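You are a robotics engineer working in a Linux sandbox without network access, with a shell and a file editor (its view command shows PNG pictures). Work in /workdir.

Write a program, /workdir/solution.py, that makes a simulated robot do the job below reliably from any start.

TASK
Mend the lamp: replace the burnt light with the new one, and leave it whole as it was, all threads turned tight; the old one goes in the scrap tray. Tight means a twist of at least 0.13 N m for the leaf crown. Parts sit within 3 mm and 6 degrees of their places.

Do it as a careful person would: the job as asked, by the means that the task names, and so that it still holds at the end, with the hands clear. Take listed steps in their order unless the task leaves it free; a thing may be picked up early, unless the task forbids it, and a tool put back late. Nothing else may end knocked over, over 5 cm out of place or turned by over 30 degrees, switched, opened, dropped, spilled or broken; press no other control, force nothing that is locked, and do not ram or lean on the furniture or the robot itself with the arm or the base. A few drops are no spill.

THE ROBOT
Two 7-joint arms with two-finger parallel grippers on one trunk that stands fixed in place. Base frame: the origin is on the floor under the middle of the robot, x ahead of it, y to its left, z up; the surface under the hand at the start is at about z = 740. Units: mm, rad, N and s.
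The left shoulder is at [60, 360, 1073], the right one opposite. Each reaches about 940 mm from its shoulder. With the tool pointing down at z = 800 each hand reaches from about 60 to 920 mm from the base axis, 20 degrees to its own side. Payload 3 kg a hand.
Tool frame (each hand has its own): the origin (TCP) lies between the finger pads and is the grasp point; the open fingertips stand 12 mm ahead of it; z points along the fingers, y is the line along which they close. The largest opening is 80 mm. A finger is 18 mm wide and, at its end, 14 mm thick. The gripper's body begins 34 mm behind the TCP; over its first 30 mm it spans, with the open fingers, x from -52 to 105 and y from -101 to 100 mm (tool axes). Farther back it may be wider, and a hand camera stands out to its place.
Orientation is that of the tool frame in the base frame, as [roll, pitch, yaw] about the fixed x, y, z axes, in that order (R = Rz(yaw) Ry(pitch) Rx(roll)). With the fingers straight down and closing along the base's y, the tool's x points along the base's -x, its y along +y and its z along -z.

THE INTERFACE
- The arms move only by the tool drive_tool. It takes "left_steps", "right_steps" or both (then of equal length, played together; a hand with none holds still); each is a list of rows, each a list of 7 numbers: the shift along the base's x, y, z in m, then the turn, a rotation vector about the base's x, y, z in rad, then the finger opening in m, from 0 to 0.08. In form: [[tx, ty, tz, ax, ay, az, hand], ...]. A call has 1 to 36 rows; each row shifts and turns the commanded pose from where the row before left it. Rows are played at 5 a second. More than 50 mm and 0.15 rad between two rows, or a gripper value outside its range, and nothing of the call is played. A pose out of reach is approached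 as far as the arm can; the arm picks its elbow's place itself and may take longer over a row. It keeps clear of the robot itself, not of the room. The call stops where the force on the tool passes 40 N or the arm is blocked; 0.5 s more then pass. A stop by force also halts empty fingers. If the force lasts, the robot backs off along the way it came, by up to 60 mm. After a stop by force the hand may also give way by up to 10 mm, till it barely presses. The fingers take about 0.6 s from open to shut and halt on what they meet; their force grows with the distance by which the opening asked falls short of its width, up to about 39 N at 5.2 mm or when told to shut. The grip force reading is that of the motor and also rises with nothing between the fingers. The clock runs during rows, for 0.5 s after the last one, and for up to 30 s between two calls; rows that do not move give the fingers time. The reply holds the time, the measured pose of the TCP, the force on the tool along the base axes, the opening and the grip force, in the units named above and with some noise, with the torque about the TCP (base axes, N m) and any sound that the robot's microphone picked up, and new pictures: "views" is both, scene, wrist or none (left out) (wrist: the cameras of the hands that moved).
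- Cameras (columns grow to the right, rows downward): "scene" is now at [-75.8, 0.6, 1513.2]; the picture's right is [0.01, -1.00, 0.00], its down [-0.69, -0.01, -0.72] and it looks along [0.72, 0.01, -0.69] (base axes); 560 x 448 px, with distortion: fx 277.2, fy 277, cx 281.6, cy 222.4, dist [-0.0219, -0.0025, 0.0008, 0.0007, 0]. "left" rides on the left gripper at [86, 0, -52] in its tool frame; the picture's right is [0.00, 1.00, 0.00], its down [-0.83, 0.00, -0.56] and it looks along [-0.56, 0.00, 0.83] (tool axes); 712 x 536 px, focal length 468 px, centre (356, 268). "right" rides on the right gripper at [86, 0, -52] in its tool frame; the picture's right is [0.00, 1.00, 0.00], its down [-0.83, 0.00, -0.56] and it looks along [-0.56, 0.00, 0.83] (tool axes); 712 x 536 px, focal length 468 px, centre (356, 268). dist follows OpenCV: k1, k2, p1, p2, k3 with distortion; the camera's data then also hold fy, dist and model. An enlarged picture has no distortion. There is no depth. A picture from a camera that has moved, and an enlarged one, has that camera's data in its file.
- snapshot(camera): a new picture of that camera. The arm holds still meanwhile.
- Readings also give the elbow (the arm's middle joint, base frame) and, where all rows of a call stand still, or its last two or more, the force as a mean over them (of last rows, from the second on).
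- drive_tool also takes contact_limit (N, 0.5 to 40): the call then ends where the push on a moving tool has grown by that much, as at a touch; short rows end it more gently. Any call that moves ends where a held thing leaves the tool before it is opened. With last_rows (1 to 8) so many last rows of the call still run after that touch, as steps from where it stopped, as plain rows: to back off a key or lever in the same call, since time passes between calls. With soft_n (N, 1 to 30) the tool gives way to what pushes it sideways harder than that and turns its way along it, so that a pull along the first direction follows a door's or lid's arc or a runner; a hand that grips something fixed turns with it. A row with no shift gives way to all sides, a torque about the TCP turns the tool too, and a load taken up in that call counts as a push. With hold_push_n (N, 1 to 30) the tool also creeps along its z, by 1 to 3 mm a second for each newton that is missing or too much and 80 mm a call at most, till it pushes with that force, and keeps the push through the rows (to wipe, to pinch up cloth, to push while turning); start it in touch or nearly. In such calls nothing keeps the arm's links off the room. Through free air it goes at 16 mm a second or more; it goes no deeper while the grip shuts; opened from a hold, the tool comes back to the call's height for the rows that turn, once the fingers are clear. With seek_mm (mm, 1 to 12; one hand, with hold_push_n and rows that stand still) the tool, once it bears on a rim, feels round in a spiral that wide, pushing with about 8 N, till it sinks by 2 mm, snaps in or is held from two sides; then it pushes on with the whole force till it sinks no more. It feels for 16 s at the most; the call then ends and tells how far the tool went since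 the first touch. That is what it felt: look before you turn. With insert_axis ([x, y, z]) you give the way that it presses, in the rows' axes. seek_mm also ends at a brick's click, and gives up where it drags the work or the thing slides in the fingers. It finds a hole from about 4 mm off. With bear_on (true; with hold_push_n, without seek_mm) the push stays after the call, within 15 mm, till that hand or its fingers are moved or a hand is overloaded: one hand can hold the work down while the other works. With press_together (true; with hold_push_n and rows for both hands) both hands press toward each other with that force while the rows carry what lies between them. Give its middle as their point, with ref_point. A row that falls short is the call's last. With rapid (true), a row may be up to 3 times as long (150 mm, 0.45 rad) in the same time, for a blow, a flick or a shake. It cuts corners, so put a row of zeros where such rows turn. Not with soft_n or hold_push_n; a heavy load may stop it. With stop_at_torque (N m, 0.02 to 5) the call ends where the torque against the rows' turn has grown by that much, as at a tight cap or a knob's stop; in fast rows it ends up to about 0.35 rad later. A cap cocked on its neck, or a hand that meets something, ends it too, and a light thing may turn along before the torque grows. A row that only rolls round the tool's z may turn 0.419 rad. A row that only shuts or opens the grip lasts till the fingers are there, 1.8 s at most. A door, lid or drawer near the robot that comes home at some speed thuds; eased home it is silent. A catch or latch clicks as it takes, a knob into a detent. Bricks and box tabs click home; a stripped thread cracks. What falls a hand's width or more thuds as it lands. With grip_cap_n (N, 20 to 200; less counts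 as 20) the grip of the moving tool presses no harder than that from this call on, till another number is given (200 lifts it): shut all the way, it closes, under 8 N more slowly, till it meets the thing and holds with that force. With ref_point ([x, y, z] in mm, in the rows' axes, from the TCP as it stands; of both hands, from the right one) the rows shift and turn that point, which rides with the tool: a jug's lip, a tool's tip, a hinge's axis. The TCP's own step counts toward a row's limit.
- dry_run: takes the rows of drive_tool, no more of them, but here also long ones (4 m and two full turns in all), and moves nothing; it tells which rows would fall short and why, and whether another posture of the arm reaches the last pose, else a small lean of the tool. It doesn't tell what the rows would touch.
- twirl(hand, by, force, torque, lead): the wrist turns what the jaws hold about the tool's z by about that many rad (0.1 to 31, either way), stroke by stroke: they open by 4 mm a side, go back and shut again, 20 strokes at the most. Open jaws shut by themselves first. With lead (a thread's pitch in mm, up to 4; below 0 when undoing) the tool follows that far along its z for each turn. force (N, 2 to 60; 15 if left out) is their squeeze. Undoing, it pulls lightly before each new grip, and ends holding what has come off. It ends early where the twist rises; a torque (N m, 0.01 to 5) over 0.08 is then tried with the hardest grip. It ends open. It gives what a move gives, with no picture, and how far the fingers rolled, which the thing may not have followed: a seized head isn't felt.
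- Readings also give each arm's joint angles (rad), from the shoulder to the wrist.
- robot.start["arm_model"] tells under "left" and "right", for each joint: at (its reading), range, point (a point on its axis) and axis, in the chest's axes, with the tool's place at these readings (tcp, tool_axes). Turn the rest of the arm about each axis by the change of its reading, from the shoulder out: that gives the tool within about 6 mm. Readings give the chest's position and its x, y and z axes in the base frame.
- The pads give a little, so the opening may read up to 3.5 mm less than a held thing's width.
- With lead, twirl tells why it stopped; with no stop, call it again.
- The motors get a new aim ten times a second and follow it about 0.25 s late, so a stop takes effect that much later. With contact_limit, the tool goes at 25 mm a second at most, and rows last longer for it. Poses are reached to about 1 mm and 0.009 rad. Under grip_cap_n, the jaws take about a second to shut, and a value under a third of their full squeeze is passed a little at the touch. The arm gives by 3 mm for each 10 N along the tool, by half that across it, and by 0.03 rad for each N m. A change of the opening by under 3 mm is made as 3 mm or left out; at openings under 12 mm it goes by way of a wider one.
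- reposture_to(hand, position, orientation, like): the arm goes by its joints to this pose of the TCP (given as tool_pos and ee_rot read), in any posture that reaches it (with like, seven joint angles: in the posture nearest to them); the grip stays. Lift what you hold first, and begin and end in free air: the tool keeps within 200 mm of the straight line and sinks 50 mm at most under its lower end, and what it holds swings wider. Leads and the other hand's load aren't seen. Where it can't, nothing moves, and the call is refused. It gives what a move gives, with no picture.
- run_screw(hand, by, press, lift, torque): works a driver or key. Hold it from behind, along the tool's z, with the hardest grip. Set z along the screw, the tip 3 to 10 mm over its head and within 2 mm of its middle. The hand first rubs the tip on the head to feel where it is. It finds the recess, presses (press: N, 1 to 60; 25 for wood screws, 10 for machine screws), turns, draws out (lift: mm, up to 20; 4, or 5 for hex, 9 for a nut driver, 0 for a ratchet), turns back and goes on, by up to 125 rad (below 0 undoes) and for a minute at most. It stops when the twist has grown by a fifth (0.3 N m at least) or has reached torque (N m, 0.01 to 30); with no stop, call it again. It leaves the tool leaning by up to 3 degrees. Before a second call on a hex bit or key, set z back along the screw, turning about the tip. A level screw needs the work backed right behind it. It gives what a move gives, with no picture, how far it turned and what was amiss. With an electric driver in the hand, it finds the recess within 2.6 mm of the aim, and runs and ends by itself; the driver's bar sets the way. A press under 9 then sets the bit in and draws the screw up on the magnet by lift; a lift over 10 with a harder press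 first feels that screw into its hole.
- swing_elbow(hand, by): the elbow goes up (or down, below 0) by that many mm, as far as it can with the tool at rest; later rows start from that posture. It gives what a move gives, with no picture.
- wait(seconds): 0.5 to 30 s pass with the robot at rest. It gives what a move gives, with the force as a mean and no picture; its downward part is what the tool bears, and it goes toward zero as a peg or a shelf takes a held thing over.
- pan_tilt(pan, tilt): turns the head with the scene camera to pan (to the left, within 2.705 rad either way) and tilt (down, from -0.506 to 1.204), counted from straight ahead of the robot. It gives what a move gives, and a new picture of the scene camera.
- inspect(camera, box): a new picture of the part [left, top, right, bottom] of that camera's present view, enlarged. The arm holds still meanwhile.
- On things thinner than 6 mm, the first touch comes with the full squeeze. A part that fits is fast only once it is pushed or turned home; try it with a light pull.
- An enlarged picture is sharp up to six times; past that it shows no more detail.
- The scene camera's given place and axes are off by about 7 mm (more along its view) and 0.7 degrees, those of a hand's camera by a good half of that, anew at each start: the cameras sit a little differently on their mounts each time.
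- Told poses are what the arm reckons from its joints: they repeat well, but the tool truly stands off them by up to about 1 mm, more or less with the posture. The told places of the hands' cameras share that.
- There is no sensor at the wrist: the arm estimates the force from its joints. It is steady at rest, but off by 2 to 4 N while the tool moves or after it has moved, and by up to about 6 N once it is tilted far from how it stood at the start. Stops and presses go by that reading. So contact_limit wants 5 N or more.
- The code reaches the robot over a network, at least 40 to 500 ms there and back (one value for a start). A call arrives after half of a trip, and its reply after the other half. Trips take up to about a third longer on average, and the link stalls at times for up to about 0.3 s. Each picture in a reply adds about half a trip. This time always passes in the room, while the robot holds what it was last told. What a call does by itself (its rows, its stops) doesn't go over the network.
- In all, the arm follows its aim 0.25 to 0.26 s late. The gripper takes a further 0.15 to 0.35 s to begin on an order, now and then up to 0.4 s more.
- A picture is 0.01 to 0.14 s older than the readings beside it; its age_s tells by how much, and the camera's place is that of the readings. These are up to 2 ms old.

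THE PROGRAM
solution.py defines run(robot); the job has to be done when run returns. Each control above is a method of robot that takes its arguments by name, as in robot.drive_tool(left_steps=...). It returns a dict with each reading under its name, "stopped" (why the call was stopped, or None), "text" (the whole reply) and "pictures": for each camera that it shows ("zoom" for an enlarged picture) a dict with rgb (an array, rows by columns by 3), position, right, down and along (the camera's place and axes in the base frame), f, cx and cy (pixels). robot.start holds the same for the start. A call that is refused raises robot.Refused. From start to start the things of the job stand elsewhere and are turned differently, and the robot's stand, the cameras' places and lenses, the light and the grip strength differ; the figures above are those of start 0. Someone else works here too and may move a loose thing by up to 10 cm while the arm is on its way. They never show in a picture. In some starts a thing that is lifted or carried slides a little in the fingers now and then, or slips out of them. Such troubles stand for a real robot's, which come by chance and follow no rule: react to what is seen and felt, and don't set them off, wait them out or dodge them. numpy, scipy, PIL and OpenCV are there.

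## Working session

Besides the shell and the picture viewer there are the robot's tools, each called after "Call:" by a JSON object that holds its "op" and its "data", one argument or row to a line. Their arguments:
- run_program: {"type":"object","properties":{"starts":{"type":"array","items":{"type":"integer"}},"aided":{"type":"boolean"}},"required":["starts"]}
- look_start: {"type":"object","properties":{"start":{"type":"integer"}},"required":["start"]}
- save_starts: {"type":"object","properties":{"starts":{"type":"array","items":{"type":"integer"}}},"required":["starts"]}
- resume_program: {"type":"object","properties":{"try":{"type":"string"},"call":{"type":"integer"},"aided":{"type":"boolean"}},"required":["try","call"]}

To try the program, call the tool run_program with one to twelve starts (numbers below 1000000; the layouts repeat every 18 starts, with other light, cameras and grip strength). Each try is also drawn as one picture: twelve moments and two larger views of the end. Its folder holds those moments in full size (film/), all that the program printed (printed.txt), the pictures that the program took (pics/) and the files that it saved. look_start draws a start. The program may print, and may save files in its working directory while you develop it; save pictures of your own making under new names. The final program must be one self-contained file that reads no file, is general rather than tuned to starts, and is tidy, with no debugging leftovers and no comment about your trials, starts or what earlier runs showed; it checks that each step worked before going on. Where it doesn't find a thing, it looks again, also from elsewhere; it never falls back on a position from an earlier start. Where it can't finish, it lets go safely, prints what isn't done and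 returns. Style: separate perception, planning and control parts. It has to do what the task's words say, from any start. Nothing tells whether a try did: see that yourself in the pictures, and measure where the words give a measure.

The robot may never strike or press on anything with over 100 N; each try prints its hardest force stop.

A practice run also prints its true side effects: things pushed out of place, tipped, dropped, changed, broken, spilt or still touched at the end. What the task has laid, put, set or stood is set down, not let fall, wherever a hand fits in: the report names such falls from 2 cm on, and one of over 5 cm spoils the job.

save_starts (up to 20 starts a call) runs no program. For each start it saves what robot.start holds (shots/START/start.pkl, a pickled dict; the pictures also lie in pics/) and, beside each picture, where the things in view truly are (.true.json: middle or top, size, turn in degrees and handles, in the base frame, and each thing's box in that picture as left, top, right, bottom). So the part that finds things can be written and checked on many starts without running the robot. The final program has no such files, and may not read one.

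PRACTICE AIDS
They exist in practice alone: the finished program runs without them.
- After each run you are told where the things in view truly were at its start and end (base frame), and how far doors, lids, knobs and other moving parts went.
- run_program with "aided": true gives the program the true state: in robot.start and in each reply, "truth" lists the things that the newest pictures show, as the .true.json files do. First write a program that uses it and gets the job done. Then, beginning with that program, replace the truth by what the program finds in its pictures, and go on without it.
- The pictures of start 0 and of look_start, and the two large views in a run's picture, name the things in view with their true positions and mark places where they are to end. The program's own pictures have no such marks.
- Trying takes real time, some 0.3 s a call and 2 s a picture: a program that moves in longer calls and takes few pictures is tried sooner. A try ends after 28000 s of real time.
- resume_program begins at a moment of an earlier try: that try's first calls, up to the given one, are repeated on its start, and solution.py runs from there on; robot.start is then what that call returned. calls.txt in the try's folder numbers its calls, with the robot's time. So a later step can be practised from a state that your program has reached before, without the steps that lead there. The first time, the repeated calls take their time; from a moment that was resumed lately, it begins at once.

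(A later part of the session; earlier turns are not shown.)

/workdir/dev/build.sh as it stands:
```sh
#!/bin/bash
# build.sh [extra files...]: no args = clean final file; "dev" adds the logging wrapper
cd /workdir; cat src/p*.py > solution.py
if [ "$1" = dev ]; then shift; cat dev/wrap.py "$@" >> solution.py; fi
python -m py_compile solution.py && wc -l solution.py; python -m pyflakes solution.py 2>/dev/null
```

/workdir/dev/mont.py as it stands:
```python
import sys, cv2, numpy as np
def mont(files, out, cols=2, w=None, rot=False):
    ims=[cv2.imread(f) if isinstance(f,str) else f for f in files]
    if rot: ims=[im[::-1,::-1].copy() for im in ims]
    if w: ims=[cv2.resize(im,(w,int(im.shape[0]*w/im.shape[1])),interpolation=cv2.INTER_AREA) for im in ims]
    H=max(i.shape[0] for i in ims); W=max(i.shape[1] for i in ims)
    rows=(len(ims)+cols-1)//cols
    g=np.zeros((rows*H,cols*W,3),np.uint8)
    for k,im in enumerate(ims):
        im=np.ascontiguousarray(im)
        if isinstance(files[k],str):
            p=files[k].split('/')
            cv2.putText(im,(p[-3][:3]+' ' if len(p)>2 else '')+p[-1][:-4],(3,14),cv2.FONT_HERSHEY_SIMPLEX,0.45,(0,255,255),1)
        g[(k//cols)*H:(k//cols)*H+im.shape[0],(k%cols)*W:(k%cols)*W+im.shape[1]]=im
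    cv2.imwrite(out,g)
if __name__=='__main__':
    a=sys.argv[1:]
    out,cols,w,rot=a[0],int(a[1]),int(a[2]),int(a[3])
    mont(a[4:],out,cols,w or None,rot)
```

```bash
cd /workdir && cat dev/t_plan.py; cat dev/show.py dev/pick.py
```

```text
from lib import *
import json,collections
G=collections.defaultdict(list); D=[]
for e in frames('009*'):
    if e['tag'] in('cal','start'): G[e['run']].append(e)
    D.append(Pose(e['p'],e['R']).inward(np.array(e['pic']['position'])))
print('cam in tool',np.mean(D,0),np.std(D,0),np.abs(D-np.mean(D,0)).max(0),e['pic']['down'])
L,R=Reach('left'),Reach('right'); ims=[]
pl=np.array([637.2,162,785,3.883,.72]); pr=np.array([643.15,103.7,782,.7416,.8])
print('tested pair',[hand_distance(tool_pose(pl+[0,0,dz,0,0]).inward(tool_pose(pr).outward(hand_skin(80))),28).min() for dz in (0,20)])
for run,es in G.items():
    S=pickle.load(open(f'shots/{run[9:]}/start.pkl','rb')); pic=S['pictures']['scene']; vs=[e['view'] for e in es]
    W=World(); W.foot=standing(truth(es[-1],'marble lamp foot')['centre'],740); W.tray=find_tray(vs[-1:])
    bare=bare_mat(vs+[View(pic,balance=white_balance([pic]))],W.grid); W.map_table(bare)
    W.parts={BURNT_LIGHT:W.rod,NEW_LIGHT:standing(truth(es[-1],'new light')['centre'],740)}; t0=time.time()
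    pair=next(pull_postures(L,R,W),None); t1=time.time()-t0
    for p in (CROWN,COLLAR,SHADE,DIFFUSER): W.parts[p]=standing(W.rod.place,p.seat)
    out=[]
    for p in (CROWN,COLLAR,SHADE,DIFFUSER):
        c,g=next(grips(L,p,W.parts[p],W.cloud())); ih=tool_pose(g).inverse()@W.parts.pop(p)
        q=next(placements(L,p,ih,parking_spots(W,p,[L],W.rod.place,zip((L,R),pair) and list(zip((L,R),pair))),g[3],W.cloud())); W.parts[p]=tool_pose(q)@ih; out.append((g[2].round(1),g[4].round(2)))
    gn=next(grips(L,NEW_LIGHT,W.parts[NEW_LIGHT],W.cloud()),None)
    rt=next(routes(L,moved(q,60*UP),at_height(pair[0],885),46,W.cloud(),None),None)
    print(run,W.foot.place[:2],pair[0][3:],pair[1][3:],np.ravel(out),gn and (round(gn[0],1),gn[1][3:]),rt and len(rt),len(W.cloud()),round(t1,1),round(time.time()-t0,1))
    im=np.dstack([bare*120,(W.room>0)*90,bare*0]).astype(np.uint8); im=cv2.resize(im,None,fx=2,fy=2,interpolation=0)
    for P,col in ((W.cloud(),(0,0,255)),(tool_pose(pair[0]).outward(hand_skin(28)),(0,255,255)),(tool_pose(pair[1]).outward(hand_skin(80)),(255,255,255))):
        ij=np.clip(((P-W.grid[0,0])[:,:2]/4).astype(int),0,np.array(im.shape[:2])-1); im[ij[:,0],ij[:,1]]=col
    ims.append(im[::-1,::-1])
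mont(ims,'pics/m.png',4)
import sys,pickle,cv2,numpy as np
sys.path.insert(0,'/workdir/dev')
from mont import mont
def load(run):
    L=pickle.load(open(f'/workdir/runs/{run}/log.pkl','rb'))
    for e in L: e['pic']['rgb']=cv2.imdecode(e['pic']['rgb'],1)
    return L
if __name__=='__main__':
    ims=[]
    for run in sys.argv[1].split(','):
        for i,e in enumerate(load(run)):
            if any(k in e['tag'] for k in sys.argv[2].split(',')):
                im=np.ascontiguousarray(e['pic']['rgb'][...,::-1]); cv2.putText(im,f"{run} {i} {e['tag']}",(5,22),0,0.7,(0,255,255),2); ims.append(im)
    mont(ims,'/workdir/pics/m.png',int(sys.argv[3]),int(sys.argv[4]))
import sys,cv2,numpy as np
sys.path.insert(0,'/workdir/dev')
from show import load; from mont import mont
ims=[];C={}
for a in sys.argv[3:]:
    run,ii=a.split(':')
    if run not in C: C[run]=load(run)
    for i in ii.split(','):
        e=C[run][int(i)]; im=np.ascontiguousarray(e['pic']['rgb'][...,::-1]); cv2.putText(im,f"{run} {i} {e['tag']}",(5,22),0,0.7,(0,255,255),2); ims.append(im)
mont(ims,'/workdir/pics/m.png',int(sys.argv[1]),int(sys.argv[2]))
```

```bash
cd /workdir && sed -i 's/find_tray(vs\[-1:\])/first(map(find_tray,vs[::-1]),"x")/' dev/t_plan.py && cd dev && timeout 550 python t_plan.py; cd .. && dev/build.sh dev
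```

```text
cam in tool [ 86.4    0.09 -53.04] [0.23 0.3  0.29] [1.34 2.44 2.12] [ 0.81 -0.16  0.56]
tested pair [np.float64(17.01421897890979), np.float64(17.0142667170393)]
009_start0 [735. 210.] [4.36 0.72] [0.83 0.8 ] [866.    0.  854.3   0.2 828.1   0.3 827.5   0.6] (np.float64(0.5), array([-0.61,  0.5 ])) 48 3141 0.2 0.8
009_start1 [635.  10.] [4.24 0.72] [0.7 0.8] [866.    0.  854.3   0.2 828.1   0.3 827.5   0.6] (np.float64(0.0), array([-0.68,  0.7 ])) 47 5673 0.1 0.8
009_start10 [785. 160.] [4.91 0.72] [-4.6  0.8] [866.    0.  854.3   0.2 828.1   0.3 827.5   0.6] (np.float64(0.0), array([-0.39,  0.7 ])) 52 3597 0.2 0.8
009_start11 [785.  10.] [4.63 0.72] [-4.88  0.8 ] [866.    0.  854.3   0.2 828.1   0.3 827.5   0.6] (np.float64(0.2), array([-0.77,  0.6 ])) 10 5553 0.1 0.8
009_start2 [685. 110.] [4.3  0.72] [0.77 0.8 ] [866.    0.  854.3   0.2 828.1   0.3 827.5   0.6] (np.float64(0.0), array([-0.57,  0.7 ])) 49 4545 0.1 0.5
009_start3 [785.  10.] [4.63 0.72] [-4.88  0.8 ] [866.    0.  854.3   0.2 828.1   0.3 827.5   0.6] (np.float64(0.4), array([-0.09,  0.6 ])) 54 3249 0.1 0.5
009_start4 [785. 160.] [4.91 0.72] [-4.6  0.8] [866.    0.  854.3   0.2 828.1   0.3 827.5   0.6] (np.float64(0.2), array([-0.49,  0.8 ])) 52 3105 0.1 0.5
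009_start5 [735. 110.] [4.93 0.8 ] [-4.74  0.8 ] [866.    0.  854.3   0.2 828.1   0.3 827.5   0.6] (np.float64(0.1), array([-0.24,  0.7 ])) 54 3621 0.1 0.5
009_start6 [635. 160.] [4.35 0.72] [0.82 0.8 ] [866.    0.  854.3   0.2 828.1   0.3 827.5   0.6] (np.float64(0.0), array([-0.49,  0.7 ])) 46 3609 0.2 0.8
009_start7 [685.  10.] [4.77 0.8 ] [-4.89  0.8 ] [866.    0.  854.3   0.2 828.1   0.3 827.5   0.6] (np.float64(0.2), array([0.11, 0.7 ])) 54 3273 0.1 0.5
009_start8 [635. 160.] [4.35 0.72] [0.82 0.8 ] [866.    0.  854.3   0.2 828.1   0.3 827.5   0.6] (np.float64(0.0), array([-0.48,  0.7 ])) 46 4737 0.1 0.6
009_start9 [735. 110.] [4.93 0.8 ] [-4.74  0.8 ] [866.    0.  854.3   0.2 828.1   0.3 827.5   0.6] (np.float64(0.0), array([-0.44,  0.7 ])) 54 4509 0.1 0.5
1687 solution.py
```

Call:
{"op": "run_program", "data": {
  "starts": [0,1,3,5],
  "aided": true
}}

```text
start 0: the program ran to its end; ended at 571 s after 286 calls; force stops 0; side effects: none; picture: runs/010_start0/film.png
truly, at the start (base frame, mm): citrine shade middle [735.0, 210.0, 804.0], turned -90.0 degrees; brass collar middle [735.0, 210.0, 842.0], turned -90.0 degrees; new light middle [622.0, 158.0, 748.0], turned 0.0 degrees; leaf crown middle [735.0, 210.0, 871.0], turned -90.0 degrees; scrap tray top [725.0, -40.0, 744.0], turned -90.0 degrees; scrap tray middle [725.0, -40.0, 751.0], turned -90.0 degrees
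truly, at the end (base frame, mm): frosted diffuser middle [514.0, 162.0, 770.0], turned -89.0 degrees; citrine shade middle [583.0, -3.0, 776.0], turned -89.0 degrees; brass collar middle [563.0, 259.0, 747.0], turned -89.0 degrees; new light middle [622.0, 158.0, 748.0], turned 0.0 degrees; leaf crown middle [658.0, 355.0, 762.0], turned -160.0 degrees; burnt light middle [724.0, -41.0, 752.0], turned -91.0 degrees; scrap tray top [725.0, -40.0, 744.0], turned -90.0 degrees
280 setback: the citrine shade took something along
447 setback: the left arm fell short
459 setback: the left arm fell short
471 setback: the left arm fell short
484 setback: the left arm fell short
496 setback: the left arm fell short
509 setback: the left arm fell short
521 setback: the left arm fell short
534 setback: the left arm fell short
548 setback: the left arm fell short
560 setback: the left arm fell short
560 not done: fit the new light; put on the frosted diffuser; put on the citrine shade; put on the brass collar; screw the l

start 1: the program ran to its end; ended at 592 s after 274 calls; force stops 0; side effects: none; picture: runs/010_start1/film.png
truly, at the start (base frame, mm): citrine shade middle [635.0, 10.0, 804.0], turned -90.0 degrees; brass collar middle [635.0, 10.0, 842.0], turned -90.0 degrees; new light middle [669.0, -133.0, 748.0], turned 95.0 degrees; leaf crown middle [635.0, 10.0, 871.0], turned -90.0 degrees; scrap tray top [625.0, -240.0, 744.0], turned -90.0 degrees; scrap tray middle [625.0, -240.0, 751.0], turned -90.0 degrees; marble lamp foot middle [635.0, 10.0, 800.0], turned -90.0 degrees
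truly, at the end (base frame, mm): frosted diffuser middle [466.0, -6.0, 770.0], turned -166.0 degrees; citrine shade middle [559.0, 166.0, 776.0], turned -90.0 degrees; brass collar middle [537.0, -124.0, 747.0], turned -90.0 degrees; new light middle [669.0, -133.0, 748.0], turned 95.0 degrees; leaf crown middle [707.0, 162.0, 762.0], turned 34.0 degrees; burnt light middle [635.0, 9.0, 776.0], turned -90.0 degrees; scrap tray top [625.0, -240.0, 744.0], turned -90.0 degrees
246 setback: the left hand finds no free way
357 setback: the right hand finds no free way
379 setback: the right hand finds no free way
403 setback: the right hand finds no free way
428 setback: the right hand finds no free way
443 setback: the hand met something on its way to the burnt light
484 setback: the right hand finds no free way
500 setback: the hand met something on its way to the burnt light
539 setback: the right hand finds no free way
562 setback: the right hand finds no free way
578 setback: the hand met something on its way to the burnt light
578 not done: put the burnt light in the scrap tray; fit the new light; put on the frosted diffuser; put on the citrine shad

start 3: the program ran to its end; ended at 1237 s after 930 calls; force stops 0; side effects: none; picture: runs/010_start3/film.png
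truly, at the start (base frame, mm): citrine shade middle [785.0, 10.0, 804.0], turned -90.0 degrees; brass collar middle [785.0, 10.0, 842.0], turned -90.0 degrees; new light middle [649.0, -51.0, 748.0], turned 151.0 degrees; leaf crown middle [785.0, 10.0, 871.0], turned -90.0 degrees; scrap tray top [761.0, -230.0, 744.0], turned -56.0 degrees
truly, at the end (base frame, mm): frosted diffuser middle [785.0, 11.0, 798.0], turned -79.0 degrees; citrine shade middle [784.0, 12.0, 804.0], turned -78.0 degrees; brass collar middle [729.0, 212.0, 747.0], turned -90.0 degrees; leaf crown middle [658.0, 114.0, 762.0], turned 10.0 degrees; burnt light middle [763.0, -230.0, 752.0], turned -72.0 degrees; scrap tray top [761.0, -230.0, 744.0], turned -56.0 degrees
624 setback: the citrine shade took something along
738 setback: the citrine shade took something along
851 setback: the citrine shade took something along
877 setback: the citrine shade sits too high
882 setback: the citrine shade has moved
992 setback: the citrine shade took something along
1103 setback: the citrine shade took something along
1110 setback: the citrine shade has moved
1222 setback: the citrine shade took something along
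1229 setback: the citrine shade has moved
1229 not done: put on the citrine shade; put on the brass collar; screw the leaf crown tight; see that the burnt light is sti

start 5: the program ran to its end; ended at 1018 s after 557 calls; force stops 0; side effects: none; picture: runs/010_start5/film.png
truly, at the start (base frame, mm): citrine shade middle [735.0, 110.0, 804.0], turned -90.0 degrees; brass collar middle [735.0, 110.0, 842.0], turned -90.0 degrees; new light middle [754.0, -18.0, 748.0], turned 24.0 degrees; leaf crown middle [735.0, 110.0, 871.0], turned -90.0 degrees; scrap tray top [725.0, -140.0, 744.0], turned -90.0 degrees; scrap tray middle [725.0, -140.0, 751.0], turned -90.0 degrees
truly, at the end (base frame, mm): citrine shade middle [735.0, 111.0, 804.0], turned -91.0 degrees; brass collar middle [735.0, 110.0, 842.0], turned -75.0 degrees; leaf crown middle [735.0, 110.0, 871.0], turned -144.0 degrees; burnt light middle [725.0, -140.0, 752.0], turned -12.0 degrees; scrap tray top [726.0, -141.0, 744.0], turned -90.0 degrees
686 setback: the citrine shade took something along
692 setback: the citrine shade isn't where it was
823 setback: there is no room to set the leaf crown down
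1012 done: the lamp is mended
```

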